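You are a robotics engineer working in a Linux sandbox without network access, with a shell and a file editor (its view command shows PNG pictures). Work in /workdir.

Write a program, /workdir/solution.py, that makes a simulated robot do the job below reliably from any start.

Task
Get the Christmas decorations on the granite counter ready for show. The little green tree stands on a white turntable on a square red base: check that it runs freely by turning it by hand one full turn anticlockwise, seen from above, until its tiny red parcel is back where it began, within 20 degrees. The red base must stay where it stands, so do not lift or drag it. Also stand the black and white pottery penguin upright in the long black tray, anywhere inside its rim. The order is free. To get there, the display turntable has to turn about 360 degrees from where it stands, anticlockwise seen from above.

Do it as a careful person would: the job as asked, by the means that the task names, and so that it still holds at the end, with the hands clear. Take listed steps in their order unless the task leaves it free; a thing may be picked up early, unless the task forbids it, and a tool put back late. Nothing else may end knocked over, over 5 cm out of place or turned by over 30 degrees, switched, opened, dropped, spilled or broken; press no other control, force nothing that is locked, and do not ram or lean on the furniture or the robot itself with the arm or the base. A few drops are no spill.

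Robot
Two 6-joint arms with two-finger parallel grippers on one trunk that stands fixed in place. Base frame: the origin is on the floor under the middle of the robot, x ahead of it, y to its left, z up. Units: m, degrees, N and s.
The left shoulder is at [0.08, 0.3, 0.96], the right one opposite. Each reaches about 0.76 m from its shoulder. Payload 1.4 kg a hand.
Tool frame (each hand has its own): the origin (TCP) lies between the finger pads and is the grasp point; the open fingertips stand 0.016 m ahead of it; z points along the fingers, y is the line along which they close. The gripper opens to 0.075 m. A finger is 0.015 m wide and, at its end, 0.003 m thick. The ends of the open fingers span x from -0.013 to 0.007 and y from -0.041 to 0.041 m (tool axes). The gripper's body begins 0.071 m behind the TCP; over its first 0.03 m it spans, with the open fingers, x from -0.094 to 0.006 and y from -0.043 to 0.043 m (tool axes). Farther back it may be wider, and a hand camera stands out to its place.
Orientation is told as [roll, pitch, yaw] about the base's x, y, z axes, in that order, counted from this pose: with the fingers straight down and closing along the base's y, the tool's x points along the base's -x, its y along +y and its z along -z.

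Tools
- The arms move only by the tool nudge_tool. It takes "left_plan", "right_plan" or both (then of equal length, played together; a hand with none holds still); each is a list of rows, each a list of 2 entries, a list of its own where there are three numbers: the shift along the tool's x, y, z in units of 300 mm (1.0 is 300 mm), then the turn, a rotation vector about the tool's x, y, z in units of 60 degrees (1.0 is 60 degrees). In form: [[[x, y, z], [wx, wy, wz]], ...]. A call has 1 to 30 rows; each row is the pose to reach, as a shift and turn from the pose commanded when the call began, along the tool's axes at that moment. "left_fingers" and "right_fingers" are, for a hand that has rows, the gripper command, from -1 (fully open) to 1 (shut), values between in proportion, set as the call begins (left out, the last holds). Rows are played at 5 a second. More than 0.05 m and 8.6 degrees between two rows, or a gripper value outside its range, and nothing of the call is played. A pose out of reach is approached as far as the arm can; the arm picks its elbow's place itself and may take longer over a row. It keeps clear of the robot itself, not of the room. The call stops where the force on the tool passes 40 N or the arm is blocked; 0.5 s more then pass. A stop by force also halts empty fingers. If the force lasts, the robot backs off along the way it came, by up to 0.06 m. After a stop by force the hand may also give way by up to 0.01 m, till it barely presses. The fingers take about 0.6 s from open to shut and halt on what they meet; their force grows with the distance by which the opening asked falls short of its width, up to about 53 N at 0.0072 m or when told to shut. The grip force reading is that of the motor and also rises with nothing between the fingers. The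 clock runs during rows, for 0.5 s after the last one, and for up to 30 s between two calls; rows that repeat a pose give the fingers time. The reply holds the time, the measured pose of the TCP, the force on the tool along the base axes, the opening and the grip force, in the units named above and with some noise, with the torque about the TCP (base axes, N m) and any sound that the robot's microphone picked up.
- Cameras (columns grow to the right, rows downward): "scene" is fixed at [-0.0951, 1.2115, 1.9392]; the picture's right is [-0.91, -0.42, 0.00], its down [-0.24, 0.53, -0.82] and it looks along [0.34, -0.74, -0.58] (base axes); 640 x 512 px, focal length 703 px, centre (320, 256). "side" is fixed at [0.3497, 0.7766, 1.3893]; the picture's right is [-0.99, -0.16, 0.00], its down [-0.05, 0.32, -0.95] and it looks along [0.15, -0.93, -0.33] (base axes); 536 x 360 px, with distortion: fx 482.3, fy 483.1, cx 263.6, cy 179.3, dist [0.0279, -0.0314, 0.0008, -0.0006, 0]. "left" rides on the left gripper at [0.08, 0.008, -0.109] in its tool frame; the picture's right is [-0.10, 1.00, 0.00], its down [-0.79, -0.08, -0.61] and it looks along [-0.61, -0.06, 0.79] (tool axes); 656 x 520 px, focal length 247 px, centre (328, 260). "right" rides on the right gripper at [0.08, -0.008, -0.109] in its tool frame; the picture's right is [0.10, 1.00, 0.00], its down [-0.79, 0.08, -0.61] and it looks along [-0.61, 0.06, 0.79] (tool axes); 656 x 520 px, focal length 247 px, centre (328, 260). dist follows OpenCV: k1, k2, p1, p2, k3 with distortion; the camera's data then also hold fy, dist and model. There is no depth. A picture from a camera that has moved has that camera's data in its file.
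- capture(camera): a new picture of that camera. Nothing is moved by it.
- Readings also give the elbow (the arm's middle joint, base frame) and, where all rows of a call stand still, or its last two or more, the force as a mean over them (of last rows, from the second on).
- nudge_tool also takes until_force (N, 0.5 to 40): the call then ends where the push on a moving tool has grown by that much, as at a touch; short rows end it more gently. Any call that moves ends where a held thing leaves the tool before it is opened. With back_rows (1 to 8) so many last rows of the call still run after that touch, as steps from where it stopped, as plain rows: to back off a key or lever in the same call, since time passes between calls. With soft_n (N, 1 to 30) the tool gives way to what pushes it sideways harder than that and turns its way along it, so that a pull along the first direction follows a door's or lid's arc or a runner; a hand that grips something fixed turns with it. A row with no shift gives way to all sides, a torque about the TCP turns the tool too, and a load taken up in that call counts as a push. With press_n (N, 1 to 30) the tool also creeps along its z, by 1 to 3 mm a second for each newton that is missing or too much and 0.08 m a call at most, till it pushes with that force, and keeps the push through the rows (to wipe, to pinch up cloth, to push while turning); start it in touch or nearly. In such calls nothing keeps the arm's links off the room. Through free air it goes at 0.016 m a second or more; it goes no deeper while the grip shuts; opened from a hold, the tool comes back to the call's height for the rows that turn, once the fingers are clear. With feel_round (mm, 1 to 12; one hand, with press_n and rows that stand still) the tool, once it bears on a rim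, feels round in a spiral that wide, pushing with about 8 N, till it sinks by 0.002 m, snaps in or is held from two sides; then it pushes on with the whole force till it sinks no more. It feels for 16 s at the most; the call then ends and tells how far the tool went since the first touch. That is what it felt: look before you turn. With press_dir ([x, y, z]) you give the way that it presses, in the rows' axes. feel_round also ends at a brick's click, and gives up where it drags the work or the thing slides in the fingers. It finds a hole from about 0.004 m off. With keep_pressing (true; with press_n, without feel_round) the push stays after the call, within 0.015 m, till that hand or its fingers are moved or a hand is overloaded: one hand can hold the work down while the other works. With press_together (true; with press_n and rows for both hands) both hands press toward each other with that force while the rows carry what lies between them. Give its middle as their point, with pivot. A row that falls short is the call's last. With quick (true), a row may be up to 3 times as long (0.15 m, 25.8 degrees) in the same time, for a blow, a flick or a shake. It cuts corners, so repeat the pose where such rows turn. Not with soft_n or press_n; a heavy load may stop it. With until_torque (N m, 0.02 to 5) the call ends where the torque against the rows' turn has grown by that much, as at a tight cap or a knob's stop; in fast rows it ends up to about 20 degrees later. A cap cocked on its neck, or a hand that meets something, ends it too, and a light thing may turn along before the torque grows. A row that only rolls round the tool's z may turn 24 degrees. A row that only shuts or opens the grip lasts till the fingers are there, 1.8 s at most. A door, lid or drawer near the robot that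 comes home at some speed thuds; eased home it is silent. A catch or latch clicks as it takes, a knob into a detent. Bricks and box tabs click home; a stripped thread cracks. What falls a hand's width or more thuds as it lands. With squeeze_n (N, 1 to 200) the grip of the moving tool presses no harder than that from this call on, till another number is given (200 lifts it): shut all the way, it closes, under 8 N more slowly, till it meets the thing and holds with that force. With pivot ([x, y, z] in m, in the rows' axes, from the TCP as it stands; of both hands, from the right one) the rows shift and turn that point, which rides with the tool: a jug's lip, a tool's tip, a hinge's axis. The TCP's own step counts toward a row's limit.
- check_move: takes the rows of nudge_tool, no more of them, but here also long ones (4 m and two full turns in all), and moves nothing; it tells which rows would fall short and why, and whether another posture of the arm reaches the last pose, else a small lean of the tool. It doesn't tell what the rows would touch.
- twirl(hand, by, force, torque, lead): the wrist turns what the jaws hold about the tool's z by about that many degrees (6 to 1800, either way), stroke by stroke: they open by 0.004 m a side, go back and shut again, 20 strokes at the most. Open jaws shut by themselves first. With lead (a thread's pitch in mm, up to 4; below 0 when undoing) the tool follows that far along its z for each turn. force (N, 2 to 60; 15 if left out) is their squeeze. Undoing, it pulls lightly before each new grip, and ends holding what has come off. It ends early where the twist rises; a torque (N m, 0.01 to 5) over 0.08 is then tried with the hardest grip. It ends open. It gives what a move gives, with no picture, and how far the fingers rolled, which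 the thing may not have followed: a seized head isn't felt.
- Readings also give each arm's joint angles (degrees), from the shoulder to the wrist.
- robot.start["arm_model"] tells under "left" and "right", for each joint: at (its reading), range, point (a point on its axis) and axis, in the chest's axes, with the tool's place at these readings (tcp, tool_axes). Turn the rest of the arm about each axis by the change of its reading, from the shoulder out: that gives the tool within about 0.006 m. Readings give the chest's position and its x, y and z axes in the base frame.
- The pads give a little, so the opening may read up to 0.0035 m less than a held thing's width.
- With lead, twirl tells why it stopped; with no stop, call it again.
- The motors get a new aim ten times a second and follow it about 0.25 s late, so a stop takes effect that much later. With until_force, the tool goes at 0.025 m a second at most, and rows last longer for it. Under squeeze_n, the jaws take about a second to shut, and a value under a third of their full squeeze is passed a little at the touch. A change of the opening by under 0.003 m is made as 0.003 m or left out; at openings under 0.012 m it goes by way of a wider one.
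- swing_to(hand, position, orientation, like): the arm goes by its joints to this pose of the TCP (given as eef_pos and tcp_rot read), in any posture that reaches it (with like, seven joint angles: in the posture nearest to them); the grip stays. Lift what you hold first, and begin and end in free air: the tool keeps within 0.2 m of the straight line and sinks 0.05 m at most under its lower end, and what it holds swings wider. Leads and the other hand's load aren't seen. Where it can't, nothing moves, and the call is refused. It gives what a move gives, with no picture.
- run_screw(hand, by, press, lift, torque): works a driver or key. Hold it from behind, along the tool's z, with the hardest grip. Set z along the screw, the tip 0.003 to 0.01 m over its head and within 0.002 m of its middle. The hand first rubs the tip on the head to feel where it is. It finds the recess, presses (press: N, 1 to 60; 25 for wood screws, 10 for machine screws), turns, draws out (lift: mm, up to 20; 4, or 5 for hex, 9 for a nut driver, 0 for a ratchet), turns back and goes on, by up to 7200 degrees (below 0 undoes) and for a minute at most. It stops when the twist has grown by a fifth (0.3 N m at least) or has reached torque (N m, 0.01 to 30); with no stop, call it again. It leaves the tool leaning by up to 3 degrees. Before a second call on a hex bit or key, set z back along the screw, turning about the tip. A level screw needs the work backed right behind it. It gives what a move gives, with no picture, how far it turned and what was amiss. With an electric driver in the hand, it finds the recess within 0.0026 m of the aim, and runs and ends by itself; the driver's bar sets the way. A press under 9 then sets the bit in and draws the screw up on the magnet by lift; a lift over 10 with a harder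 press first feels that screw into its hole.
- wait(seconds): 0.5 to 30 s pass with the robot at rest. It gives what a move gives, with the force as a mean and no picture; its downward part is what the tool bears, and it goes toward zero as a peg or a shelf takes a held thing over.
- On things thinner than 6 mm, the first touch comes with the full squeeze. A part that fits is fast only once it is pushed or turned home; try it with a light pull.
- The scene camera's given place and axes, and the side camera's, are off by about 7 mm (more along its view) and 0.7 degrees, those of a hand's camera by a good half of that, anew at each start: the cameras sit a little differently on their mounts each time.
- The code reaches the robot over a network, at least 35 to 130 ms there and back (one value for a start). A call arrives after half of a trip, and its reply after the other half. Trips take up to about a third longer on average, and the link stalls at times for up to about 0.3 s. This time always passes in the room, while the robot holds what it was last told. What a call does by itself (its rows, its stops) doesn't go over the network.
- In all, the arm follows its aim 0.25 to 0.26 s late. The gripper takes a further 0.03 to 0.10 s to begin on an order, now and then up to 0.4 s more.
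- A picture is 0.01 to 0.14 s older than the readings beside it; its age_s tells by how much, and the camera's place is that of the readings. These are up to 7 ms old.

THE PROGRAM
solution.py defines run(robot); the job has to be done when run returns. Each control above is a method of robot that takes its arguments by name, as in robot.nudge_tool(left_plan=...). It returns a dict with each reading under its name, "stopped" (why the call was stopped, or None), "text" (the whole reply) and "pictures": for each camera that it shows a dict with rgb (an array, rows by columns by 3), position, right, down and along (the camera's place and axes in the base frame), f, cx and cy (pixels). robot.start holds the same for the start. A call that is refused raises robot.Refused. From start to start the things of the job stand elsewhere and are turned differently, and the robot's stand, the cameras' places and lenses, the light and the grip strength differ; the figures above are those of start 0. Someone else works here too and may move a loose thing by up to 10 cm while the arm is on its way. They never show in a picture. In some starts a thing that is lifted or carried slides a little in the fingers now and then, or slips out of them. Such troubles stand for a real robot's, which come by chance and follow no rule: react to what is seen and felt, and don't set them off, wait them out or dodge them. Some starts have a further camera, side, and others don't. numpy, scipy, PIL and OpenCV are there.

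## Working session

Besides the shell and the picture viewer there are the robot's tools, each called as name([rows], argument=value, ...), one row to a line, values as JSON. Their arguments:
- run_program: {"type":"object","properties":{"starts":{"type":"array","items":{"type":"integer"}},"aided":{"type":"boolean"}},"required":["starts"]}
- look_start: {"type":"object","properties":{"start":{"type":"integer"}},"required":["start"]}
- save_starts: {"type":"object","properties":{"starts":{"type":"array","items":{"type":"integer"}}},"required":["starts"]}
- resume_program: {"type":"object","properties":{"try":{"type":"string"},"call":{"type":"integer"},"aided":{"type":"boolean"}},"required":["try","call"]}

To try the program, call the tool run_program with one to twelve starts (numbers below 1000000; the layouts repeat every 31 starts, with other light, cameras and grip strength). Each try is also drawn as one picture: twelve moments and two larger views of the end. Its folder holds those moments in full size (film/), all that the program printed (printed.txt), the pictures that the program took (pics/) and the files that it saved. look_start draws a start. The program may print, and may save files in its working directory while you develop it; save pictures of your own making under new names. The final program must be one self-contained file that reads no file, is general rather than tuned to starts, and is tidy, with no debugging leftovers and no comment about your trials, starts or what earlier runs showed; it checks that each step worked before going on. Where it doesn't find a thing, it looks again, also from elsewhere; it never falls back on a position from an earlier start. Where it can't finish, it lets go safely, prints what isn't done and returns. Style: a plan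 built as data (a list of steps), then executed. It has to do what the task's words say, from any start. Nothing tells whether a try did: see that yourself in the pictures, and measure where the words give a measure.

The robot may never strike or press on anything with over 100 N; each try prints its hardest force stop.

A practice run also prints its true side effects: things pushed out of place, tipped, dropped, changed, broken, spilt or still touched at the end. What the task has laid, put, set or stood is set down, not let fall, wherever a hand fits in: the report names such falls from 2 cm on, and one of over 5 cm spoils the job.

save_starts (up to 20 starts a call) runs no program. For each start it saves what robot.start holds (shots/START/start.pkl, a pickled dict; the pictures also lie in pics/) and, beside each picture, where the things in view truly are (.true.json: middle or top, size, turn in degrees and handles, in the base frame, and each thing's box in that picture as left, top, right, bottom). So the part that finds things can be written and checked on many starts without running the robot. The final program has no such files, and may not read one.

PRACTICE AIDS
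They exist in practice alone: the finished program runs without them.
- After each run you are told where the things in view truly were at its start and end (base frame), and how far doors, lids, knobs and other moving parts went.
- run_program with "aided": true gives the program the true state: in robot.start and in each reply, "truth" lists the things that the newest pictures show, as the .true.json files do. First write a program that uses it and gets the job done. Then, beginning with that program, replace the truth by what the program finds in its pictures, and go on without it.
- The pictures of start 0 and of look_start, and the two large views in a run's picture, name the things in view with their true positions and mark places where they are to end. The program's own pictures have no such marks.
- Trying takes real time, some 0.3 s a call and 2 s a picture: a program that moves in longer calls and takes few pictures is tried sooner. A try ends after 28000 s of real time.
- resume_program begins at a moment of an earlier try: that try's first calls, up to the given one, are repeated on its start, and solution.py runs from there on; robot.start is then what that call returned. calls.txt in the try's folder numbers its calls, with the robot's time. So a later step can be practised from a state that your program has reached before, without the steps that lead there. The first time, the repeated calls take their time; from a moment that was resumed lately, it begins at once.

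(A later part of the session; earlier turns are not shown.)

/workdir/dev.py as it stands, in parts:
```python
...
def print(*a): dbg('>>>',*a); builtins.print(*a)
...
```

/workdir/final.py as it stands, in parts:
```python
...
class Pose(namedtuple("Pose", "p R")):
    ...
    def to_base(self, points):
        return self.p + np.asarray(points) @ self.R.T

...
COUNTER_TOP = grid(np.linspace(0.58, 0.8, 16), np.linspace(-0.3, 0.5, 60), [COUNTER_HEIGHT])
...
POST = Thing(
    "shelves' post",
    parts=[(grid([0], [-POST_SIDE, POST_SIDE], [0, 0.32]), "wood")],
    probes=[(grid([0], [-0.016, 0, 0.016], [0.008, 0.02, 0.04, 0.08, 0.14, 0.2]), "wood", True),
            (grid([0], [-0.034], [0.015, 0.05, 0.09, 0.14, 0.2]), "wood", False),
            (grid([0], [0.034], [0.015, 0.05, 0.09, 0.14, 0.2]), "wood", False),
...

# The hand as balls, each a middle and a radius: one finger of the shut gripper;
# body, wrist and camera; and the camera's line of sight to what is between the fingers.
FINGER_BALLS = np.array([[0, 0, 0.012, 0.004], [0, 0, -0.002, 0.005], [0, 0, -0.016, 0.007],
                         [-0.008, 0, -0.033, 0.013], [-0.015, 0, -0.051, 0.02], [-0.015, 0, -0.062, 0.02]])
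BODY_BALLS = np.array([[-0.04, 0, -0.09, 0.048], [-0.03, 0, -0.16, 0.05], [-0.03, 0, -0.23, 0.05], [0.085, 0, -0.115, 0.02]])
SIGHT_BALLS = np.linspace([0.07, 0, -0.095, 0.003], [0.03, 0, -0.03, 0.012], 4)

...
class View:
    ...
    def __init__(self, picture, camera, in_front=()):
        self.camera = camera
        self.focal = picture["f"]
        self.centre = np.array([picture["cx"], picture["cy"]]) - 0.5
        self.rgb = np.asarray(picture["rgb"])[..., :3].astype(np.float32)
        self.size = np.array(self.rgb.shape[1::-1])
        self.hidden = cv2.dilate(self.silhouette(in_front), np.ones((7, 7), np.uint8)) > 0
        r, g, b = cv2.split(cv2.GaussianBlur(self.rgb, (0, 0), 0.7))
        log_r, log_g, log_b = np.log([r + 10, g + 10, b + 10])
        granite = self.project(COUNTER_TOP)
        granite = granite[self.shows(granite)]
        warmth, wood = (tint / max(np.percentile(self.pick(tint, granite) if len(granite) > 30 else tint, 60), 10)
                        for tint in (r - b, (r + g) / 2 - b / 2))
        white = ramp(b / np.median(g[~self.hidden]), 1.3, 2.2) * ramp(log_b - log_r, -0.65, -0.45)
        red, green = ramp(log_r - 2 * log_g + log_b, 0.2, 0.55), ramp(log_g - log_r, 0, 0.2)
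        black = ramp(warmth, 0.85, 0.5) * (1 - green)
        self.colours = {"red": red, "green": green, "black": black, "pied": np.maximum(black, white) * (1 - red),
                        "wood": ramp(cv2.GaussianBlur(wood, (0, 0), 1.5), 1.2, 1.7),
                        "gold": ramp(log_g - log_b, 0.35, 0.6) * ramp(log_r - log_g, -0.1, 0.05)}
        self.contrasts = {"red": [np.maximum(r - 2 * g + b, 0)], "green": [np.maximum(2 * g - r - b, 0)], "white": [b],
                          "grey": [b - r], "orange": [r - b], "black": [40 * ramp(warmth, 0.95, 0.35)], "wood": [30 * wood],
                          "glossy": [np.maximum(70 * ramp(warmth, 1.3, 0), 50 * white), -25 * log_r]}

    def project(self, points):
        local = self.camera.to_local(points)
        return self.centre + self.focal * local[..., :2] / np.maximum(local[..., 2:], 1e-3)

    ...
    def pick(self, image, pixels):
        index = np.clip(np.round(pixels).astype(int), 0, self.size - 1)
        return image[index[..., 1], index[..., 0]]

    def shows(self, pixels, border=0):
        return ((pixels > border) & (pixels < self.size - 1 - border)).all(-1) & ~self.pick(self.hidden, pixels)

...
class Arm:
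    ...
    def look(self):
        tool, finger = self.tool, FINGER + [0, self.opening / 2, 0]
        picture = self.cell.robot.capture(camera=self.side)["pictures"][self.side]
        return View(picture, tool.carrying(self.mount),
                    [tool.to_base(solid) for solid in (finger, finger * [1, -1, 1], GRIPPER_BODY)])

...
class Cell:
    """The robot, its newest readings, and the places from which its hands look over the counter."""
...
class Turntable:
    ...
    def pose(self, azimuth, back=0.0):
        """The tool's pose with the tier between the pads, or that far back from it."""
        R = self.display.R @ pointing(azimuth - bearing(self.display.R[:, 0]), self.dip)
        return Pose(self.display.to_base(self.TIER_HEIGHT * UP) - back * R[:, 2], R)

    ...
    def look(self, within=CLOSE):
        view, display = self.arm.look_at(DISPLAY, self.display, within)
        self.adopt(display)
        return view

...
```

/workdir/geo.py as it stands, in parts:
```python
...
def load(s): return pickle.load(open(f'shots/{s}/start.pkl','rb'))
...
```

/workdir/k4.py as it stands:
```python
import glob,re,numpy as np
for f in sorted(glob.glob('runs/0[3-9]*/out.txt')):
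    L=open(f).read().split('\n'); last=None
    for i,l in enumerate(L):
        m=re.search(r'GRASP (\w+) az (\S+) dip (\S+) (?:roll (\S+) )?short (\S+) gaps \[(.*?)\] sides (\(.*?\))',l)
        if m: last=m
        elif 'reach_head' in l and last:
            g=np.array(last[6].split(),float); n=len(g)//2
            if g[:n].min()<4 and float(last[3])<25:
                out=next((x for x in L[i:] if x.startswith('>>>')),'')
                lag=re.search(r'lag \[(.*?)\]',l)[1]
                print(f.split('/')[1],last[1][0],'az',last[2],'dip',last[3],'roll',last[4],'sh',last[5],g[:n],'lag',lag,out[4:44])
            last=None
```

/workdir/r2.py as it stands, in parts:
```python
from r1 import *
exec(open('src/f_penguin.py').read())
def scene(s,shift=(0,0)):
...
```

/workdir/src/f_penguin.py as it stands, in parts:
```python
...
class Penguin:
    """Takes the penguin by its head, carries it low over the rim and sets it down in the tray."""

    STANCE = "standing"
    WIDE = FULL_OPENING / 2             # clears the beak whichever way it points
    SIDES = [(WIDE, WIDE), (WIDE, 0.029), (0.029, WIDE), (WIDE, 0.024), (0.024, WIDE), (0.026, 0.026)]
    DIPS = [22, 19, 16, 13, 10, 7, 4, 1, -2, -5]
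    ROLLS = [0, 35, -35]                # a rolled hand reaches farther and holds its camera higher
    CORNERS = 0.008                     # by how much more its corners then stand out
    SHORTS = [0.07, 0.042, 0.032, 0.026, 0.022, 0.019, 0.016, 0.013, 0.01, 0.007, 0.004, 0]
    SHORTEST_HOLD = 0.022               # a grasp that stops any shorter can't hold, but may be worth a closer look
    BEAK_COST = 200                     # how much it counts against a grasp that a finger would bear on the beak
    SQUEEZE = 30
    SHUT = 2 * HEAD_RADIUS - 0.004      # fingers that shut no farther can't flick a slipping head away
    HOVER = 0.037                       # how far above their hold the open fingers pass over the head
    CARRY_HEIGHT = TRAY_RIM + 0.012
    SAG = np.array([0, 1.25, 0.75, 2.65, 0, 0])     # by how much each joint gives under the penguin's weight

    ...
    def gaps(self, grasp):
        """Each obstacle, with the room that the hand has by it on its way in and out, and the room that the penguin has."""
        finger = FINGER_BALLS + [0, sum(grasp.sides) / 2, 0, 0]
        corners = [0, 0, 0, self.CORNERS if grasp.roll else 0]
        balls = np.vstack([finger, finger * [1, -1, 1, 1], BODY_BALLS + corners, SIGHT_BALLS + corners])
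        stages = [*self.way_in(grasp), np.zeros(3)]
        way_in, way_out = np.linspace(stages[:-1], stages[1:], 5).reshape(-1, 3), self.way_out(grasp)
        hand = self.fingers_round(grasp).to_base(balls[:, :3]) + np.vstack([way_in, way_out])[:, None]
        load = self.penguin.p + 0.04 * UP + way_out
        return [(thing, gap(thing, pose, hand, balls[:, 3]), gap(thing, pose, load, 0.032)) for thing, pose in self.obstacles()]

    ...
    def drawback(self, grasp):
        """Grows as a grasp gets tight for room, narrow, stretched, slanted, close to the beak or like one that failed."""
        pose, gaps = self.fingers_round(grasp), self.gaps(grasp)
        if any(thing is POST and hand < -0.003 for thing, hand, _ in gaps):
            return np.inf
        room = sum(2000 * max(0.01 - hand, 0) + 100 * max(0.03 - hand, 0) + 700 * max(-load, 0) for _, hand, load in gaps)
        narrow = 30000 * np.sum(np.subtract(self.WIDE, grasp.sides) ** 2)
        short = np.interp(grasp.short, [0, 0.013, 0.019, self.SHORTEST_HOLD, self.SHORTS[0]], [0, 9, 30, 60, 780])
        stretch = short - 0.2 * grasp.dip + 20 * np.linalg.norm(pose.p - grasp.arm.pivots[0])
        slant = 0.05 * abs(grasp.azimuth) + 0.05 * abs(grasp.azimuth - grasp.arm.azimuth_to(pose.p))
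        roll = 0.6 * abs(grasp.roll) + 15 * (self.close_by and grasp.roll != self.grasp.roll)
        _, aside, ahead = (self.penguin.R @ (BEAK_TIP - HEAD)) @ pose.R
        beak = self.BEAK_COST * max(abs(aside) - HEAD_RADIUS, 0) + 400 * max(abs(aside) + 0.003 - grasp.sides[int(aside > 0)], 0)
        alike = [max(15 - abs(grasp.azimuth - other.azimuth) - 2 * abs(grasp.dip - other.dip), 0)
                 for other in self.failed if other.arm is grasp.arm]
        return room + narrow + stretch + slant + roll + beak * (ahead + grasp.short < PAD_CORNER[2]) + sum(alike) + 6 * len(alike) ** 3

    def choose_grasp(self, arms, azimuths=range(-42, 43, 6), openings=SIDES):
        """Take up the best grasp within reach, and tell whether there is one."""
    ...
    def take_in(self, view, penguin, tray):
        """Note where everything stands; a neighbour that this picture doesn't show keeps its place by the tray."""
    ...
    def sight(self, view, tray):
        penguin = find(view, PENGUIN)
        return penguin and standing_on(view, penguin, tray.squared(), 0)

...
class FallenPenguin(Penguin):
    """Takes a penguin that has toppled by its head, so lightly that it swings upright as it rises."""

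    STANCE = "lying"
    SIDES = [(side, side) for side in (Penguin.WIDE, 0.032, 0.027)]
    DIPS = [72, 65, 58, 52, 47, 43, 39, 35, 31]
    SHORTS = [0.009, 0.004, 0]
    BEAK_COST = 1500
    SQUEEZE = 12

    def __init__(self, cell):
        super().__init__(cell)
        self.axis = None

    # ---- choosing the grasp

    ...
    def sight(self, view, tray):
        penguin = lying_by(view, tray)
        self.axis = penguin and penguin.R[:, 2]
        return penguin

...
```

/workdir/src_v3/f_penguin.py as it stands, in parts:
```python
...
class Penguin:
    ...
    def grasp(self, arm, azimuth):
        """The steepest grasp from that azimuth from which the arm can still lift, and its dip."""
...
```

View /workdir/pics/q1.png

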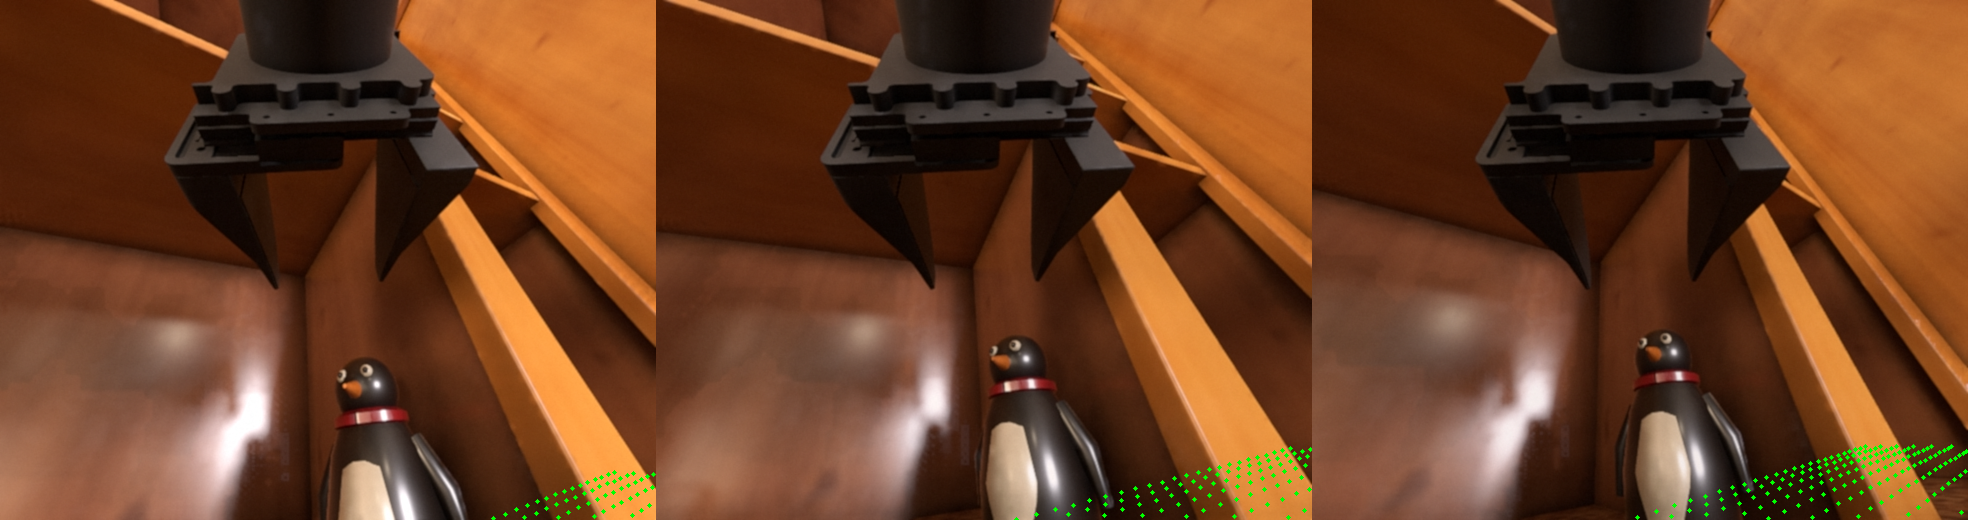

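```bash
cd /workdir; cat > k7.py <<'E'
import pickle,cv2,glob,sys
from multiprocessing import Pool
exec(open('final.py').read())
np.set_printoptions(precision=2,suppress=True,linewidth=170)
def one(d):
    out=[]
    try:
        class R: start=pickle.load(open(d+'/start.pkl','rb'))
        cell=Cell(R); LOG=pickle.load(open(d+'/log.pkl','rb'))
    except Exception as e: return out
    for step,side,r,n in LOG:
        arm=getattr(cell,side); cell.readings=r
        class B:
            def capture(s,camera): return r
        cell.robot=B(); v=arm.look()
        g=v.project(COUNTER_TOP); ok=v.shows(g)
        rr,gg,bb=cv2.split(cv2.GaussianBlur(v.rgb,(0,0),.7)); t=rr-bb; w=(rr+gg)/2-bb/2
        if ok.sum(): out.append((d,step.split('/')[0],n,ok.sum(),np.percentile(v.pick(t,g[ok]),60),np.percentile(t,60),np.percentile(v.pick(w,g[ok]),60),np.percentile(w,60)))
        else: out.append((d,step.split('/')[0],n,0,np.nan,np.percentile(t,60),np.nan,np.percentile(w,60)))
    return out
if __name__=='__main__':
    ds=sorted(glob.glob('runs/073_*')+glob.glob('runs/08[2-6]_*'))
    with Pool(4) as p: res=sum(p.map(one,ds),[])
    pickle.dump(res,open('k7.pkl','wb'))
    for step in sorted({r[1] for r in res}):
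        a=np.array([r[3:] for r in res if r[1]==step],float)
        ok=a[:,0]>30
        print(f"{step:14s} n={len(a):3d} pts",np.percentile(a[:,0],[0,10,50,90]),'ratio',np.percentile(a[ok,1]/a[ok,2],[0,10,50,90,100]) if ok.any() else None,'wood',np.percentile(a[ok,3]/a[ok,4],[0,10,50,90,100]) if ok.any() else None)
E
nproc; time python k7.py
```

```text
2
approach       n=128 pts [  0.   41.4 239.  495.3] ratio [0.75 0.87 0.98 1.33 2.36] wood [0.7  0.86 0.97 1.13 2.38]
carry          n= 24 pts [  0.  243.9 464.5 653.3] ratio [0.56 0.59 0.82 1.02 1.17] wood [0.55 0.61 0.81 1.01 1.06]
check_tray     n= 24 pts [960. 960. 960. 960.] ratio [0.63 0.73 0.79 0.88 0.92] wood [0.57 0.68 0.8  0.88 0.91]
find_display   n= 12 pts [960. 960. 960. 960.] ratio [0.74 0.77 0.82 0.86 0.86] wood [0.75 0.78 0.85 0.9  0.93]
grip           n= 29 pts [  0.  115.2 215.  349. ] ratio [0.61 0.86 0.96 1.06 1.39] wood [0.51 0.79 0.97 1.11 1.35]
lift           n= 32 pts [  0.    5.  149.  285.9] ratio [0.83 0.86 0.97 1.27 1.47] wood [0.82 0.85 0.97 1.16 1.34]
reach_head     n= 69 pts [  0.   82.8 183.  338.4] ratio [0.54 0.71 0.97 1.23 1.74] wood [0.43 0.59 0.94 1.16 1.87]
reach_tree     n= 36 pts [373.  419.5 533.5 850.5] ratio [0.89 0.94 1.01 1.12 1.19] wood [0.84 0.88 0.94 1.05 1.12]
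set_down       n= 24 pts [ 44.  356.1 565.5 683.9] ratio [0.22 0.32 0.54 1.06 1.22] wood [0.44 0.48 0.64 0.92 0.99]
survey         n=116 pts [708. 803. 960. 960.] ratio [0.4  0.45 0.71 0.87 1.  ] wood [0.35 0.44 0.65 0.83 0.95]
turn_round     n=195 pts [359. 418. 607. 830.] ratio [0.64 0.69 0.85 1.09 1.24] wood [0.56 0.68 0.86 1.04 1.19]
real	0m16.480s
user	0m29.928s
sys	0m1.411s
```

```bash
cd /workdir; cp final.py old_final.py; python - <<'E'
import re
s=open('src/c_vision.py').read()
old='''        granite = self.project(COUNTER_TOP)
        granite = granite[self.shows(granite)]
        warmth, wood = (tint / max(np.percentile(self.pick(tint, granite) if len(granite) > 30 else tint, 60), 10)
                        for tint in (r - b, (r + g) / 2 - b / 2))
'''
new='''        warmth, wood = self.against_granite(r - b), self.against_granite((r + g) / 2 - b / 2)
'''
assert old in s
s=s.replace(old,new)
old='''    def project(self, points):
'''
new='''    def against_granite(self, tint):
        """A tint in units of the granite's, which is never taken to be warmer than the picture at large."""
        granite = self.project(COUNTER_TOP)
        granite = self.pick(tint, granite[self.shows(granite)])
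        return tint / max(min(np.percentile(values, 60) for values in (tint, granite) if values.size > 30), 10)

    def project(self, points):
'''
s=s.replace(old,new)
open('src/c_vision.py','w').write(s)
E
sh mk.sh xx.py
cat > k8.py <<'E'
import pickle,cv2,glob,sys,numpy as np
from multiprocessing import Pool
A={'__name__':'a'};B_={'__name__':'b'}
exec(open('old_final.py').read(),A); exec(open('final.py').read(),B_)
def one(d):
    out=[]
    try:
        class R: start=pickle.load(open(d+'/start.pkl','rb'))
        cells=[M['Cell'](R) for M in (A,B_)]; LOG=pickle.load(open(d+'/log.pkl','rb'))
    except Exception as e: return out
    for step,side,r,n in LOG:
        st=step.split('/')[0]
        if st not in('approach','reach_head','grip','lift','carry','set_down','reach_tree','turn_round'): continue
        if st=='turn_round' and n%4: continue
        vs=[]
        for cell in cells:
            cell.readings=r
            class B:
                def capture(s,camera): return r
            cell.robot=B(); vs.append(getattr(cell,side).look())
        if np.allclose(vs[0].colours['black'],vs[1].colours['black'],atol=.02): continue
        name='DISPLAY' if st in('reach_tree','turn_round') else 'PENGUIN'
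        ps=[M['find'](v,M[name]) for M,v in zip((A,B_),vs)]
        p=ps[0] or ps[1]
        if p is None: out.append((d,st,n,0,0,0,0,0,0,0)); continue
        f=[M['fit'](v,M[name],p,(4,3,2,2)) for M,v in zip((A,B_),vs)]
        l=[M['likeness_at'](v,M[name],s.pose) for M,v,s in zip((A,B_),vs,f)]
        out.append((d,st,n,ps[0] is not None,ps[1] is not None,f[0].quality,f[1].quality,l[0],l[1],1000*np.linalg.norm(f[0].pose.to_base([0,0,.1])-f[1].pose.to_base([0,0,.1]))))
    return out
if __name__=='__main__':
    ds=sorted(glob.glob('runs/073_*')+glob.glob('runs/08[2-6]_*'))
    with Pool(2) as p: res=sum(p.map(one,ds),[])
    np.set_printoptions(precision=2,suppress=True,linewidth=170)
    for step in sorted({r[1] for r in res}):
        a=np.array([r[3:] for r in res if r[1]==step],float)
        print(f"{step:12s} n={len(a):3d} found",a[:,:2].sum(0),'q',a[:,2:4].mean(0),'l',a[:,4:6].mean(0),'lmin',np.percentile(a[:,4:6],10,axis=0),'d',np.percentile(a[:,6],[50,90,100]))
    for r in res:
        if r[3]!=r[4]: print(r[:5],np.round(r[5:],2))
E
time OMP_NUM_THREADS=1 python k8.py
```

```text
approach     n= 48 found [42. 45.] q [0.77 0.79] l [0.43 0.49] lmin [0.11 0.32] d [0.08 0.4  1.18]
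carry        n=  3 found [2. 2.] q [0.45 0.45] l [0.21 0.19] lmin [0.05 0.04] d [0.01 0.18 0.22]
grip         n=  7 found [7. 7.] q [0.71 0.72] l [0.35 0.35] lmin [0.19 0.19] d [0.03 0.23 0.27]
lift         n=  8 found [6. 6.] q [0.45 0.48] l [0.25 0.27] lmin [0. 0.] d [0.08 0.4  0.47]
reach_head   n= 22 found [17. 16.] q [0.52 0.52] l [0.36 0.36] lmin [0. 0.] d [0.02 0.29 0.48]
reach_tree   n= 19 found [19. 19.] q [0.97 0.97] l [0.6 0.6] lmin [0.54 0.54] d [0. 0. 0.]
set_down     n=  3 found [3. 3.] q [0.63 0.65] l [0.35 0.29] lmin [0.28 0.2 ] d [0.17 0.41 0.48]
turn_round   n= 23 found [22. 22.] q [0.88 0.88] l [0.51 0.51] lmin [0.51 0.51] d [0. 0. 0.]
('runs/073_start254', 'approach', 69, False, True) [0.84 0.9  0.12 0.47 0.13]
('runs/082_start1013', 'reach_head', 22, True, False) [0.42 0.4  0.23 0.22 0.48]
('runs/086_start6', 'approach', 11, False, True) [0.64 0.81 0.07 0.34 1.18]
('runs/086_start6', 'approach', 24, False, True) [0.55 0.7  0.07 0.35 0.88]
real	4m12.811s
user	7m28.272s
sys	0m6.490s
```

```bash
cd /workdir; python k4.py | cut -c1-190 | tail -60
```

```text
031_start2 r az -6 dip 2 roll None sh 0.007 [ -0. 107.   8.] lag -2.8  0.6 28.8 Reach head: something holds the hand bac
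031_start2 r az -6 dip 2 roll None sh 0.007 [ -2. 108.   8.] lag -2.4 -0.1 29.  Reach head: something holds the hand bac
032_start2 r az -6 dip 2 roll None sh 0.007 [ -7. 108.   8.] lag -2.8  0.7 28.3 Reach head: something holds the hand bac
032_start2 r az 6 dip 2 roll None sh 0 [ -5. 142.  -4.] lag -3.7 13.7 38.6 Reach head: something holds the hand bac
033_start2 r az -6 dip 1 roll None sh 0.007 [ -5. 109.   8.] lag -2.3  1.7 38.7 Reach head: something holds the hand bac
033_start2 r az 0 dip 7 roll None sh 0.013 [ -6. 137.   2.] lag -2.9  6.4 15.5 Reach head: something holds the hand bac
037_start119 r az 12 dip 13 roll None sh 0.013 [ 16. 230.  -0.] lag -4.2  2.6 11.7 The penguin stands in the tray, 3 mm fro
037_start150 r az 6 dip 10 roll None sh 0.013 [ 10. 224.  -0.] lag -2.6  1.6  8.  The penguin stands in the tray, 5 mm fro
037_start88 r az 6 dip 10 roll None sh 0.016 [ 12. 221.   2.] lag -3.4 -0.1  6.7 The penguin stands in the tray, 3 mm fro
038_start219 r az 18 dip 1 roll None sh 0.004 [ -3. 124.  11.] lag -2.6  1.5 25.4 The penguin stands in the tray, 7 mm fro
039_start69 r az -18 dip 19 roll None sh 0.007 [31. 79.  2.] lag -2.8  0.8  5.6 The penguin stands in the tray, 3 mm fro
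040_start231 l az -18 dip 1 roll None sh 0.013 [ 2. 73. 47.] lag -2.  -1.1 15.  The penguin stands in the tray, 7 mm fro
046_start243 l az -18 dip 1 roll None sh 0.022 [-21.  98.  58.] lag -2.4  0.6 26.4 Reach head: something holds the hand bac
073_start254 l az -24 dip 1 roll None sh 0.022 [ 1. 60. 15.] lag -0.5  1.7 10.7 Reach head: can't get the fingers round 
073_start254 l az -30 dip 1 roll None sh 0.022 [ 3. 36. 17.] lag  0.1  1.5 14.8 Lift: the left arm fell short (stopped i
073_start254 l az -36 dip 1 roll None sh 0.013 [ 2. 16. 13.] lag -2.  -0.8  7.9 Lift: the left arm fell short (stopped i
073_start255 r az -18 dip 19 roll None sh 0.007 [31. 77.  3.] lag -1.9 -0.4  8.7 The penguin stands in the tray, 5 mm fro
074_start243 l az -30 dip 1 roll 35 sh 0.019 [ 2. 32. 66.] lag -0.9  1.2  7.6 The penguin stands in the tray, 7 mm fro
075_start88 r az 0 dip 10 roll 35 sh 0.007 [ 20. 187.   3.] lag -7.   6.6 35.6 Reach head: something holds the hand bac
075_start88 r az 6 dip 13 roll 0 sh 0.013 [ 15. 220.  -1.] lag -1.3  2.3  1.5 The penguin stands in the tray, 8 mm fro
077_start254 l az -30 dip 1 roll 0 sh 0.004 [ 2. 50. 10.] lag -0.4  0.9 16.6 Lift: the left arm fell short (stopped i
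077_start254 l az -30 dip 1 roll 0 sh 0 [ 2. 48. 12.] lag -0.5  1.4 15.3 The penguin stands in the tray, 3 mm fro
078_start6 l az -12 dip -5 roll -35 sh 0.016 [-1. 73. 11.] lag -0.   3.3 18.6 The penguin stands in the tray, 6 mm fro
083_start1013 r az 12 dip -2 roll -35 sh 0.013 [  7. 161.  -7.] lag -4.  10.9 13.  Reach head: the penguin is no longer whe
083_start1013 r az 12 dip 1 roll -35 sh 0.019 [ 15. 163.   0.] lag -5.5  9.4  7.7 Reach head: the penguin is no longer whe
083_start1013 r az 12 dip 1 roll -35 sh 0.019 [ 15. 163.   1.] lag -5.2  9.5 11.3 Reach head: something holds the hand bac
084_start1013 r az 6 dip -2 roll 0 sh 0.013 [ -3. 177.   6.] lag -1.7  3.4 17.  The penguin stands in the tray, 2 mm fro
085_start243 l az -30 dip -5 roll 35 sh 0.01 [-9. 70. 43.] lag -2.1 -0.9  7.  The penguin stands in the tray, 10 mm fr
086_start6 l az -30 dip -5 roll 0 sh 0.019 [-11.  25.   9.] lag -1.8  1.5 17.7 Reach head: something holds the hand bac
086_start6 l az -30 dip -5 roll 0 sh 0.022 [-12.  25.  12.] lag -0.7  1.7 29.2 Reach head: something holds the hand bac
```

```bash
cd /workdir; python - <<'E'
s=open('src/b_things.py').read()
old='''# The hand as balls, each a middle and a radius: one finger of the shut gripper;
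# body, wrist and camera; and the camera's line of sight to what is between the fingers.
'''
new='''# The hand as balls, each a middle and a radius: one finger of the shut gripper; the body with the wrist,
# the body's corners and the camera; and the camera's line of sight to what is between the fingers.
'''
assert old in s; s=s.replace(old,new)
old='''BODY_BALLS = np.array([[-0.04, 0, -0.09, 0.048], [-0.03, 0, -0.16, 0.05], [-0.03, 0, -0.23, 0.05], [0.085, 0, -0.115, 0.02]])
'''
new='''BODY_BALLS = np.array([[-0.04, 0, -0.09, 0.048], [-0.03, 0, -0.16, 0.05], [-0.03, 0, -0.23, 0.05]]
                      + [[x, side * y, z, radius] for side in (1, -1) for x, y, z, radius in
                         ((0, 0.032, -0.085, 0.016), (-0.078, 0.032, -0.085, 0.016), (0.085, 0.008, -0.115, 0.02))])
'''
assert old in s; s=s.replace(old,new)
open('src/b_things.py','w').write(s)
s=open('src/f_penguin.py').read()
for old,new in [('''    CORNERS = 0.008                     # by how much more its corners then stand out
''','''    LEAST_ROOM = -0.0035                # balls and blocks are a little larger than what they stand for
'''),
('''        corners = [0, 0, 0, self.CORNERS if grasp.roll else 0]
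        balls = np.vstack([finger, finger * [1, -1, 1, 1], BODY_BALLS + corners, SIGHT_BALLS + corners])
''','''        balls = np.vstack([finger, finger * [1, -1, 1, 1], BODY_BALLS, SIGHT_BALLS])
'''),
('''        if any(thing is POST and hand < -0.003 for thing, hand, _ in gaps):
''','''        if min(hand for _, hand, _ in gaps) < self.LEAST_ROOM:
'''),
('''    SHORTS = [0.009, 0.004, 0]
''','''    LEAST_ROOM = -0.03
    SHORTS = [0.009, 0.004, 0]
''')]:
    assert old in s,old; s=s.replace(old,new)
open('src/f_penguin.py','w').write(s)
E
sh mk.sh xx.py
cat src_v12/[a-g]_*.py > old_final.py
cat > k9.py <<'E'
import pickle,cv2,glob,sys,numpy as np,time
from multiprocessing import Pool
A={'__name__':'a'};B_={'__name__':'b'}
exec(open('old_final.py').read(),A); exec(open('final.py').read(),B_)
def one(d):
    try:
        class R: start=pickle.load(open(d+'/start.pkl','rb'))
        cells=[M['Cell'](R) for M in (A,B_)]; LOG=pickle.load(open(d+'/log.pkl','rb'))
    except Exception as e: return ''
    # the last survey look before the first approach
    k=next((i for i,l in enumerate(LOG) if l[0].startswith('approach')),None)
    if not k: return ''
    step,side,r,n=LOG[k-1]; out=d[5:]+' '
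    for M,cell in zip((A,B_),cells):
        cell.readings=r
        class B:
            def capture(s,camera): return r
        cell.robot=B(); arm=getattr(cell,side); v=arm.look()
        P=M['Penguin'](cell); tray=M['find'](v,M['TRAY']); pen=M['find'](v,M['PENGUIN'])
        if tray is None or pen is None: return out+'none'
        if M is B_: pen=P.sight(v,tray)
        P.take_in(v,pen,tray); t=time.process_time()
        try: ok=P.choose_grasp([arm])
        except Exception as e: ok=False
        if ok is False: out+=' | NO GRASP'; continue
        g=P.grasp; gs=P.gaps(g)
        out+=f" | {side[0]} az {g.azimuth:3.0f} dip {g.dip:2d} roll {getattr(g,'roll',0):3d} sh {g.short:.3f} {g.sides[0]:.3f} {g.sides[1]:.3f} gaps {np.round([1000*x[-2] for x in gs]).astype(int)} {time.process_time()-t:.0f}s"
    return out
if __name__=='__main__':
    ds=sorted(sum([glob.glob('runs/%s_*'%a) for a in sys.argv[1:]],[]))
    with Pool(2) as p:
        for o in p.imap(one,ds):
            if o: print(o,flush=True)
E
time OMP_NUM_THREADS=1 python k9.py 073 082 046 040
```

```text
040_start229  | r az   6 dip 22 roll   0 sh 0.000 0.037 0.037 gaps [31 99 68] 0s | r az  12 dip 22 roll   0 sh 0.000 0.037 0.037 gaps [ 36 104  62] 2s
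040_start230  | l az   0 dip 10 roll   0 sh 0.000 0.037 0.037 gaps [12 80] 1s | l az   0 dip 13 roll   0 sh 0.007 0.037 0.037 gaps [12 82] 4s
040_start231  | l az -24 dip 22 roll   0 sh 0.000 0.037 0.037 gaps [43 26] 1s | l az  -6 dip 22 roll   0 sh 0.000 0.037 0.037 gaps [41 23] 3s
040_start232  | r az   6 dip 16 roll   0 sh 0.000 0.037 0.037 gaps [ 20 239  15] 1s | r az  12 dip 19 roll   0 sh 0.000 0.037 0.037 gaps [ 29 246  14] 5s
040_start233  | l az   0 dip 22 roll   0 sh 0.000 0.037 0.037 gaps [30 65 87] 1s | l az   0 dip 22 roll   0 sh 0.000 0.037 0.037 gaps [27 65 88] 2s
040_start234  | r az  12 dip 22 roll   0 sh 0.000 0.037 0.037 gaps [ 21 177] 1s | r az   6 dip 22 roll   0 sh 0.000 0.037 0.037 gaps [ 21 178] 2s
040_start235  | r az   6 dip 16 roll   0 sh 0.000 0.037 0.037 gaps [ 25 194  12] 2s | r az   0 dip 19 roll   0 sh 0.000 0.037 0.037 gaps [ 29 192  19] 3s
040_start236  | r az   6 dip 19 roll   0 sh 0.000 0.037 0.037 gaps [ 33 134  58] 2s | r az   6 dip 19 roll   0 sh 0.000 0.037 0.037 gaps [ 31 134  58] 3s
040_start237  | r az  12 dip 22 roll   0 sh 0.000 0.037 0.037 gaps [ 34 121  58] 1s | r az  12 dip 22 roll   0 sh 0.000 0.037 0.037 gaps [ 36 122  58] 3s
040_start238  | r az   0 dip 10 roll   0 sh 0.004 0.037 0.037 gaps [ 14 151  29] 1s | r az   0 dip 13 roll   0 sh 0.000 0.037 0.037 gaps [ 18 154  29] 4s
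040_start239  | r az  12 dip 22 roll   0 sh 0.000 0.029 0.037 gaps [ 33 192  12] 1s | r az  18 dip 22 roll   0 sh 0.000 0.029 0.037 gaps [ 29 198  12] 3s
040_start240  | r az  12 dip 22 roll   0 sh 0.000 0.037 0.037 gaps [28 88] 1s | r az  18 dip 22 roll   0 sh 0.000 0.037 0.037 gaps [33 95] 2s
046_start241  | r az  12 dip 19 roll   0 sh 0.000 0.037 0.037 gaps [ 30 182  51] 1s | r az   6 dip 10 roll   0 sh 0.000 0.037 0.037 gaps [ 13 175  28] 4s
046_start242  | r az  -6 dip 13 roll   0 sh 0.007 0.029 0.037 gaps [ 21 163  11] 1s | r az   0 dip 16 roll   0 sh 0.000 0.024 0.037 gaps [ 24 183  13] 4s
046_start243  | r az  12 dip  1 roll   0 sh 0.016 0.024 0.037 gaps [ -2 233   1] 1s | r az  18 dip  1 roll   0 sh 0.026 0.024 0.037 gaps [ -2 238  -2] 6s
046_start244  | l az -30 dip 22 roll   0 sh 0.000 0.037 0.037 gaps [32 55 29] 1s | l az -30 dip 22 roll   0 sh 0.000 0.037 0.037 gaps [26 49 11] 3s
046_start245  | l az -18 dip 22 roll   0 sh 0.000 0.037 0.037 gaps [32 66 70] 1s | l az -18 dip 22 roll   0 sh 0.000 0.037 0.037 gaps [33 62 71] 3s
046_start246  | r az  12 dip 22 roll   0 sh 0.000 0.037 0.037 gaps [ 17 182] 0s | r az   6 dip 22 roll   0 sh 0.000 0.037 0.037 gaps [ 20 180] 2s
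046_start247  | r az  36 dip 22 roll   0 sh 0.000 0.037 0.037 gaps [ 27 254  12] 1s | r az  24 dip 22 roll   0 sh 0.000 0.037 0.037 gaps [ 34 253  13] 2s
046_start248  | r az  12 dip 22 roll   0 sh 0.000 0.037 0.037 gaps [ 36 114  30] 1s | r az  12 dip 22 roll   0 sh 0.000 0.037 0.037 gaps [ 37 116  31] 2s
046_start249  | r az -12 dip 16 roll   0 sh 0.004 0.037 0.037 gaps [ 10 149  10] 1s | r az  -6 dip 22 roll   0 sh 0.000 0.037 0.037 gaps [ 20 171  14] 2s
046_start250  | r az   0 dip 22 roll   0 sh 0.000 0.037 0.037 gaps [ 33 125  13] 1s | r az   0 dip 22 roll   0 sh 0.000 0.037 0.037 gaps [ 33 126  12] 2s
046_start251  | r az  18 dip 19 roll   0 sh 0.000 0.037 0.037 gaps [ 31 195  39] 1s | r az  18 dip 22 roll   0 sh 0.000 0.037 0.037 gaps [ 32 196  39] 3s
046_start252  | l az -12 dip 22 roll   0 sh 0.000 0.037 0.037 gaps [ 30 105  30] 1s | l az -18 dip 22 roll   0 sh 0.000 0.037 0.037 gaps [31 89 31] 2s
073_start253  | l az -36 dip 19 roll   0 sh 0.013 0.029 0.037 gaps [20 31 10] 1s | l az -42 dip 19 roll   0 sh 0.004 0.037 0.037 gaps [16 18 11] 3s
073_start254  | l az -36 dip 19 roll   0 sh 0.000 0.037 0.037 gaps [22 45 10] 1s | l az -30 dip 19 roll   0 sh 0.000 0.037 0.037 gaps [26 52 10] 3s
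073_start255  | r az   0 dip 19 roll   0 sh 0.000 0.024 0.037 gaps [ 27 122   4] 1s | r az -24 dip 13 roll   0 sh 0.013 0.037 0.037 gaps [20 52 11] 2s
073_start256  | r az   0 dip 19 roll   0 sh 0.000 0.037 0.037 gaps [ 30 199  15] 1s | r az   0 dip 22 roll   0 sh 0.000 0.037 0.037 gaps [ 37 202  14] 2s
073_start257  | r az   0 dip 22 roll   0 sh 0.000 0.037 0.037 gaps [ 40 113] 1s | r az   0 dip 22 roll   0 sh 0.000 0.037 0.037 gaps [ 39 113] 2s
073_start258  | l az -36 dip 13 roll   0 sh 0.010 0.024 0.037 gaps [12 39  9] 1s | l az -24 dip 19 roll   0 sh 0.007 0.024 0.037 gaps [34 69 10] 4s
073_start259  | r az   0 dip 22 roll   0 sh 0.000 0.037 0.037 gaps [ 34 106  48] 1s | r az   0 dip 22 roll   0 sh 0.000 0.037 0.037 gaps [ 31 106  48] 2s
073_start260  | r az  12 dip 22 roll   0 sh 0.000 0.037 0.037 gaps [ 35 105  60] 1s | r az  12 dip 22 roll   0 sh 0.000 0.037 0.037 gaps [ 36 105  60] 2s
073_start261  | l az   0 dip 10 roll   0 sh 0.000 0.037 0.037 gaps [11 79] 1s | l az   0 dip 13 roll   0 sh 0.007 0.037 0.037 gaps [11 80] 5s
073_start262  | l az -24 dip 22 roll   0 sh 0.000 0.037 0.037 gaps [41 24] 1s | l az -18 dip 22 roll   0 sh 0.000 0.029 0.037 gaps [33 14] 3s
073_start263  | r az  12 dip 19 roll   0 sh 0.000 0.037 0.037 gaps [ 26 242  11] 1s | r az  12 dip 19 roll   0 sh 0.000 0.037 0.037 gaps [ 29 243  13] 3s
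073_start264  | l az   0 dip 22 roll   0 sh 0.000 0.037 0.037 gaps [ 31  66 115] 1s | l az   0 dip 22 roll   0 sh 0.000 0.037 0.037 gaps [ 26  66 116] 3s
082_start1005  | l az   0 dip 10 roll   0 sh 0.000 0.037 0.037 gaps [12] 1s | l az   0 dip 13 roll   0 sh 0.007 0.037 0.037 gaps [11] 4s
082_start1006  | l az -24 dip 22 roll   0 sh 0.000 0.037 0.037 gaps [ 32 109  25] 1s | l az  -6 dip 22 roll   0 sh 0.000 0.037 0.037 gaps [ 40 168  24] 3s
082_start1011  | r az   6 dip 19 roll   0 sh 0.000 0.037 0.037 gaps [ 30 132  60] 1s | r az  12 dip 22 roll   0 sh 0.000 0.037 0.037 gaps [ 35 139  55] 4s
082_start1013  | r az  12 dip 10 roll   0 sh 0.000 0.037 0.037 gaps [ 13 162  16] 2s | r az   6 dip 16 roll   0 sh 0.000 0.037 0.037 gaps [ 23 159  27] 4s
082_start1017  | r az  -6 dip 13 roll   0 sh 0.004 0.024 0.037 gaps [ 22 165  12] 2s | r az  -6 dip 13 roll   0 sh 0.000 0.024 0.037 gaps [ 19 164  10] 5s
082_start1018  | l az -36 dip  1 roll   0 sh 0.016 0.024 0.037 gaps [-22   2] 1s | l az -36 dip 13 roll   0 sh 0.010 0.037 0.037 gaps [10  9] 5s
082_start1049  | l az -18 dip  7 roll   0 sh 0.016 0.024 0.037 gaps [ 5 -1] 2s | l az -30 dip 16 roll   0 sh 0.013 0.037 0.037 gaps [23  5] 7s
082_start1080  | l az -18 dip  7 roll   0 sh 0.019 0.024 0.037 gaps [11  0] 1s | l az -36 dip 13 roll   0 sh 0.010 0.037 0.029 gaps [10  3] 5s
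082_start994  | r az   0 dip 22 roll   0 sh 0.000 0.037 0.037 gaps [ 33 124  12] 1s | r az   0 dip 22 roll   0 sh 0.000 0.037 0.037 gaps [ 33 124  12] 3s
082_start997  | l az -36 dip 19 roll   0 sh 0.007 0.029 0.037 gaps [21 31 10] 1s | l az -36 dip 19 roll   0 sh 0.004 0.037 0.037 gaps [20 31 11] 5s
082_start998  | l az -24 dip 19 roll   0 sh 0.000 0.029 0.037 gaps [22 72 10] 2s | l az -36 dip 19 roll   0 sh 0.000 0.037 0.037 gaps [21 36 10] 5s
082_start999  | r az  -6 dip 16 roll   0 sh 0.000 0.024 0.037 gaps [ 19 106   5] 1s | r az -24 dip 13 roll   0 sh 0.010 0.037 0.037 gaps [20 53  8] 4s
real	5m11.784s
user	10m7.615s
sys	0m3.114s
```

```bash
cd /workdir; diff -r src_v12 src | cut -c1-200
```

```text
diff -r src_v12/a_geometry.py src/a_geometry.py
94a95,99
> def banked(azimuth, roll):
>     """The axes ahead, aside and up, facing azimuth and rolled about the first."""
>     return yaw(azimuth) @ turn(np.radians([roll, 0, 0]))
> 
> 
diff -r src_v12/b_things.py src/b_things.py
105c105,106
< # The hand as balls, each a middle and a radius: one finger of the shut gripper, then body, wrist and camera.
---
> # The hand as balls, each a middle and a radius: one finger of the shut gripper; the body with the wrist,
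> # the body's corners and the camera; and the camera's line of sight to what is between the fingers.
108c109,112
< BODY_BALLS = np.array([[-0.04, 0, -0.09, 0.048], [-0.03, 0, -0.16, 0.05], [-0.03, 0, -0.23, 0.05], [0.085, 0, -0.115, 0.02]])
---
> BODY_BALLS = np.array([[-0.04, 0, -0.09, 0.048], [-0.03, 0, -0.16, 0.05], [-0.03, 0, -0.23, 0.05]]
>                       + [[x, side * y, z, radius] for side in (1, -1) for x, y, z, radius in
>                          ((0, 0.032, -0.085, 0.016), (-0.078, 0.032, -0.085, 0.016), (0.085, 0.008, -0.115, 0.02))])
> SIGHT_BALLS = np.linspace([0.07, 0, -0.095, 0.003], [0.03, 0, -0.03, 0.012], 4)
diff -r src_v12/c_vision.py src/c_vision.py
22,25c22
<         granite = self.project(COUNTER_TOP)
<         granite = granite[self.shows(granite)]
<         warmth, wood = (tint / max(np.percentile(self.pick(tint, granite) if len(granite) > 30 else tint, 60), 10)
<                         for tint in (r - b, (r + g) / 2 - b / 2))
---
>         warmth, wood = self.against_granite(r - b), self.against_granite((r + g) / 2 - b / 2)
34a32,37
> 
>     def against_granite(self, tint):
>         """A tint in units of the granite's, which is never taken to be warmer than the picture at large."""
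>         granite = self.project(COUNTER_TOP)
>         granite = self.pick(tint, granite[self.shows(granite)])
>         return tint / max(min(np.percentile(values, 60) for values in (tint, granite) if values.size > 30), 10)
diff -r src_v12/f_penguin.py src/f_penguin.py
4c4
< Grasp = namedtuple("Grasp", "arm azimuth dip short sides")
---
> Grasp = namedtuple("Grasp", "arm azimuth dip short sides roll", defaults=[0])
16a17
>     STANCE = "standing"
19c20,22
<     DIPS = [22, 19, 16, 13, 10, 7, 4, 1]
---
>     DIPS = [22, 19, 16, 13, 10, 7, 4, 1, -2, -5]
>     ROLLS = [0, 35, -35]                # a rolled hand reaches farther and holds its camera higher
>     LEAST_ROOM = -0.0035                # balls and blocks are a little larger than what they stand for
42c45
<         R = self.penguin.squared().R @ pointing(grasp.azimuth, grasp.dip)
---
>         R = self.penguin.squared().R @ pointing(grasp.azimuth, grasp.dip) @ yaw(grasp.roll)
50c53
<         return stages @ (self.penguin.squared().R @ yaw(grasp.azimuth)).T
---
>         return stages @ (self.penguin.squared().R @ banked(grasp.azimuth, grasp.roll)).T
65c68
<         """By each obstacle: the room that the hand has on its way in and out, and the room that the penguin has."""
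---
>         """Each obstacle, with the room that the hand has by it on its way in and out, and the room that the penguin has."""
67c70
<         balls = np.vstack([finger, finger * [1, -1, 1, 1], BODY_BALLS])
---
>         balls = np.vstack([finger, finger * [1, -1, 1, 1], BODY_BALLS, SIGHT_BALLS])
72c75
<         return [(gap(*obstacle, hand, balls[:, 3]), gap(*obstacle, load, 0.032)) for obstacle in self.obstacles()]
---
>         return [(thing, gap(thing, pose, hand, balls[:, 3]), gap(thing, pose, load, 0.032)) for thing, pose in self.obstacles()]
81,84c84,89
<         for dip in self.DIPS:
<             grasps += list(takewhile(self.in_reach, (Grasp(arm, azimuth, dip, short, sides) for short in self.SHORTS)))[-1:]
<             if grasps and grasps[-1].short == 0:
<                 break
---
>         for roll in self.ROLLS:
>             for dip in self.DIPS:
>                 deepest = list(takewhile(self.in_reach, (Grasp(arm, azimuth, dip, short, sides, roll) for short in self.SHORTS)))[-1:]
>                 grasps += deepest
>                 if deepest and deepest[0].short == 0:
>                     break
89,90c94,97
<         pose = self.fingers_round(grasp)
<         room = sum(2000 * max(0.01 - hand, 0) + 100 * max(0.03 - hand, 0) + 700 * max(-load, 0) for hand, load in self.gaps(grasp))
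---
>         pose, gaps = self.fingers_round(grasp), self.gaps(grasp)
>         if min(hand for _, hand, _ in gaps) < self.LEAST_ROOM:
>             return np.inf
>         room = sum(2000 * max(0.01 - hand, 0) + 100 * max(0.03 - hand, 0) + 700 * max(-load, 0) for _, hand, load in gaps)
94a102
>         roll = 0.6 * abs(grasp.roll) + 15 * (self.close_by and grasp.roll != self.grasp.roll)
99c107
<         return room + narrow + stretch + slant + beak * (ahead + grasp.short < PAD_CORNER[2]) + sum(alike) + 6 * len(alike) ** 3
---
>         return room + narrow + stretch + slant + roll + beak * (ahead + grasp.short < PAD_CORNER[2]) + sum(alike) + 6 * len(alike) ** 3
101a110
>         """Take up the best grasp within reach, and tell whether there is one."""
103,106c112,116
<         if not ways:
<             raise Trouble("the penguin is out of reach")
<         self.grasp = min((way._replace(sides=sides) for way in ways for sides in openings), key=self.drawback)
<         self.arm = self.grasp.arm
---
>         best = min((way._replace(sides=sides) for way in ways for sides in openings), key=self.drawback, default=None)
>         if best is None or self.drawback(best) == np.inf:
>             return False
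>         self.grasp, self.arm = best, best.arm
>         return True
122a133,136
>     def sight(self, view, tray):
>         penguin = find(view, PENGUIN)
>         return penguin and standing_on(view, penguin, tray.squared(), 0)
> 
124,127c138,147
<         view, (penguin, tray) = self.cell.seek([PENGUIN, TRAY], arms, first)
<         self.missing = False
<         self.take_in(view, standing_on(view, penguin, tray.squared(), 0), tray)
<         self.choose_grasp(arms)
---
>         """Look from one place after another till a picture shows the tray, and the penguin within reach."""
>         for view in self.cell.views(arms, first):
>             tray = find(view, TRAY)
>             penguin = tray and self.sight(view, tray)
>             if penguin:
>                 self.missing = False
>                 self.take_in(view, penguin, tray)
>                 if self.choose_grasp(arms):
>                     return
>         raise Trouble(f"can't find the penguin {self.STANCE} within reach")
144,145c164,166
<         stages = [(20, 0.055 if self.failed else 0.038, [-12, -6, 0, 6, 12]), (0, CLOSE, [0]), (0, 0.018, [0])]
<         for stage, (least_dip, within, swerves) in enumerate(stages):
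---
>         stages = [(20, 0.055 if self.failed else 0.038, [-12, -6, 0, 6, 12], np.inf),
>                   (0, CLOSE, [0], np.inf), (0, 0.018, [0], self.SHORTEST_HOLD)]
>         for stage, (least_dip, within, swerves, shortest) in enumerate(stages):
150,152c171,172
<             self.choose_grasp([arm], np.add(grasp.azimuth, swerves), [grasp.sides])
<         if self.grasp.short > self.SHORTEST_HOLD:
<             raise Trouble(f"the penguin is out of the {arm.side} arm's reach")
---
>             if not self.choose_grasp([arm], np.add(grasp.azimuth, swerves), [grasp.sides]) or self.grasp.short > shortest:
>                 raise Trouble(f"the penguin is out of the {arm.side} arm's reach")
198c218
<         above = arm.tool.shifted(self.HOVER * UP)
---
>         above = arm.tool.shifted(self.HOVER * banked(self.grasp.azimuth, self.grasp.roll) @ UP)
270a291
>     STANCE = "lying"
272a294
>     LEAST_ROOM = -0.03
308,316c330,333
<     def look_over(self, arms, first=()):
<         for view in self.cell.views(arms, first):
<             tray = find(view, TRAY)
<             penguin = tray and lying_by(view, tray)
<             if penguin:
<                 self.axis = penguin.R[:, 2]
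<                 self.take_in(view, penguin, tray)
<                 return self.choose_grasp(arms)
<         raise Trouble("can't find the penguin lying by the tray either")
---
>     def sight(self, view, tray):
>         penguin = lying_by(view, tray)
>         self.axis = penguin and penguin.R[:, 2]
>         return penguin
```

```bash
cd /workdir; while read d t; do echo "$d $t: $(grep -n " $t" runs/$d/calls.txt | head -2 | cut -c1-60 | tr '\n' '|')"; done < resume_from.txt; head -3 runs/053_start3/calls.txt
```

```text
053_start3 109.7: 45:45 109.7 s nudge_tool|
053_start11 102.8: 45:45 102.8 s nudge_tool|
053_start12 104.7: 45:45 104.7 s nudge_tool|
053_start1 118.3: 47:47 118.3 s nudge_tool|
053_start9 140.9: 57:57 140.9 s nudge_tool|
040_start234 60.5: 20:20 60.5 s nudge_tool|
048_start67 160.8: 50:50 160.8 s nudge_tool|
038_start228 166.9: 67:67 166.9 s nudge_tool|
042_start234 60.1: 19:19 60.1 s wait|20:20 60.1 s capture|
046_start243 230.2: 80:80 230.2 s nudge_tool|
036_start88 51.4: 11:11 51.4 s nudge_tool|
020_start6 55.2: 11:11 55.2 s nudge_tool|
073_start254 158.1: 58:58 158.1 s nudge_tool|
040_start231 62.1: 13:13 62.1 s nudge_tool|
073_start262 191.5: 72:72 191.5 s nudge_tool|
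082_start1013 59.6: 9:9 59.6 s nudge_tool|
1 2.9 s nudge_tool
2 6.0 s nudge_tool
3 6.1 s capture
```

resume_program(try="020_start6", call=11, aided=true)

```text
start 6: the program ran to its end; ended at 170 s after 38 calls; force stops 0; side effects: none; picture: runs/087_start6/film.png
truly, at the start (base frame, m): display turntable middle [0.55, 0.267, 1.014], turned to 0.0 degrees (shut 0.0, open 360.0); pottery penguin middle [0.678, 0.005, 0.994], turned -160.0 degrees; black tray top [0.55, -0.047, 0.938], turned -90.0 degrees; left stocking holder middle [0.245, -0.49, 0.893], turned -90.0 degrees; turning display switch middle [0.545, 0.331, 0.958], slid to 0.0 (shut 0.0, open 0.01); turning tree display middle [0.55, 0.268, 0.959], turned -90.0 degrees; stocking loop middle [0.21, -0.491, 0.844], turned -91.0 degrees; long black tray middle [0.55, -0.047, 0.945], turned -90.0 degrees; tall cookie tin middle [0.6, 0.512, 1.048], turned -90.0 degrees; left christmas stocking middle [0.212, -0.488, 0.558], its own corners [[0.249, -0.392, 0.457], [0.196, -0.53, 0.342], [0.167, -0.602, 0.735], [0.212, -0.488, 0.821]], 20% lying open
truly, at the end (base frame, m): display turntable middle [0.55, 0.267, 1.014], turned to 0.0 degrees (shut 0.0, open 360.0); pottery penguin middle [0.546, 0.039, 0.998], turned -141.0 degrees; black tray top [0.547, -0.047, 0.938], turned -89.0 degrees; turning tree display middle [0.55, 0.268, 0.959], turned -90.0 degrees; turning display switch middle [0.545, 0.331, 0.958], slid to 0.0 (shut 0.0, open 0.01); long black tray middle [0.547, -0.047, 0.945], turned -89.0 degrees; left stocking holder middle [0.245, -0.49, 0.893], turned -90.0 degrees; stocking loop middle [0.21, -0.491, 0.844], turned -91.0 degrees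; tall cookie tin middle [0.6, 0.512, 1.048], turned -90.0 degrees; cookie tin lid middle [0.6, 0.512, 1.155], turned -90.0 degrees
truly, parts that move: display turntable turns from 0 (shut) to 360 (open) degrees: 0 at the start, 0 to 0 on the way, 0 at the end; turning display switch slides from 0 (shut) to 10 (open) mm: 0 at the start, 0 to 0 on the way, 0 at the end
The penguin stands in the tray, 1 mm from its middle line.
```

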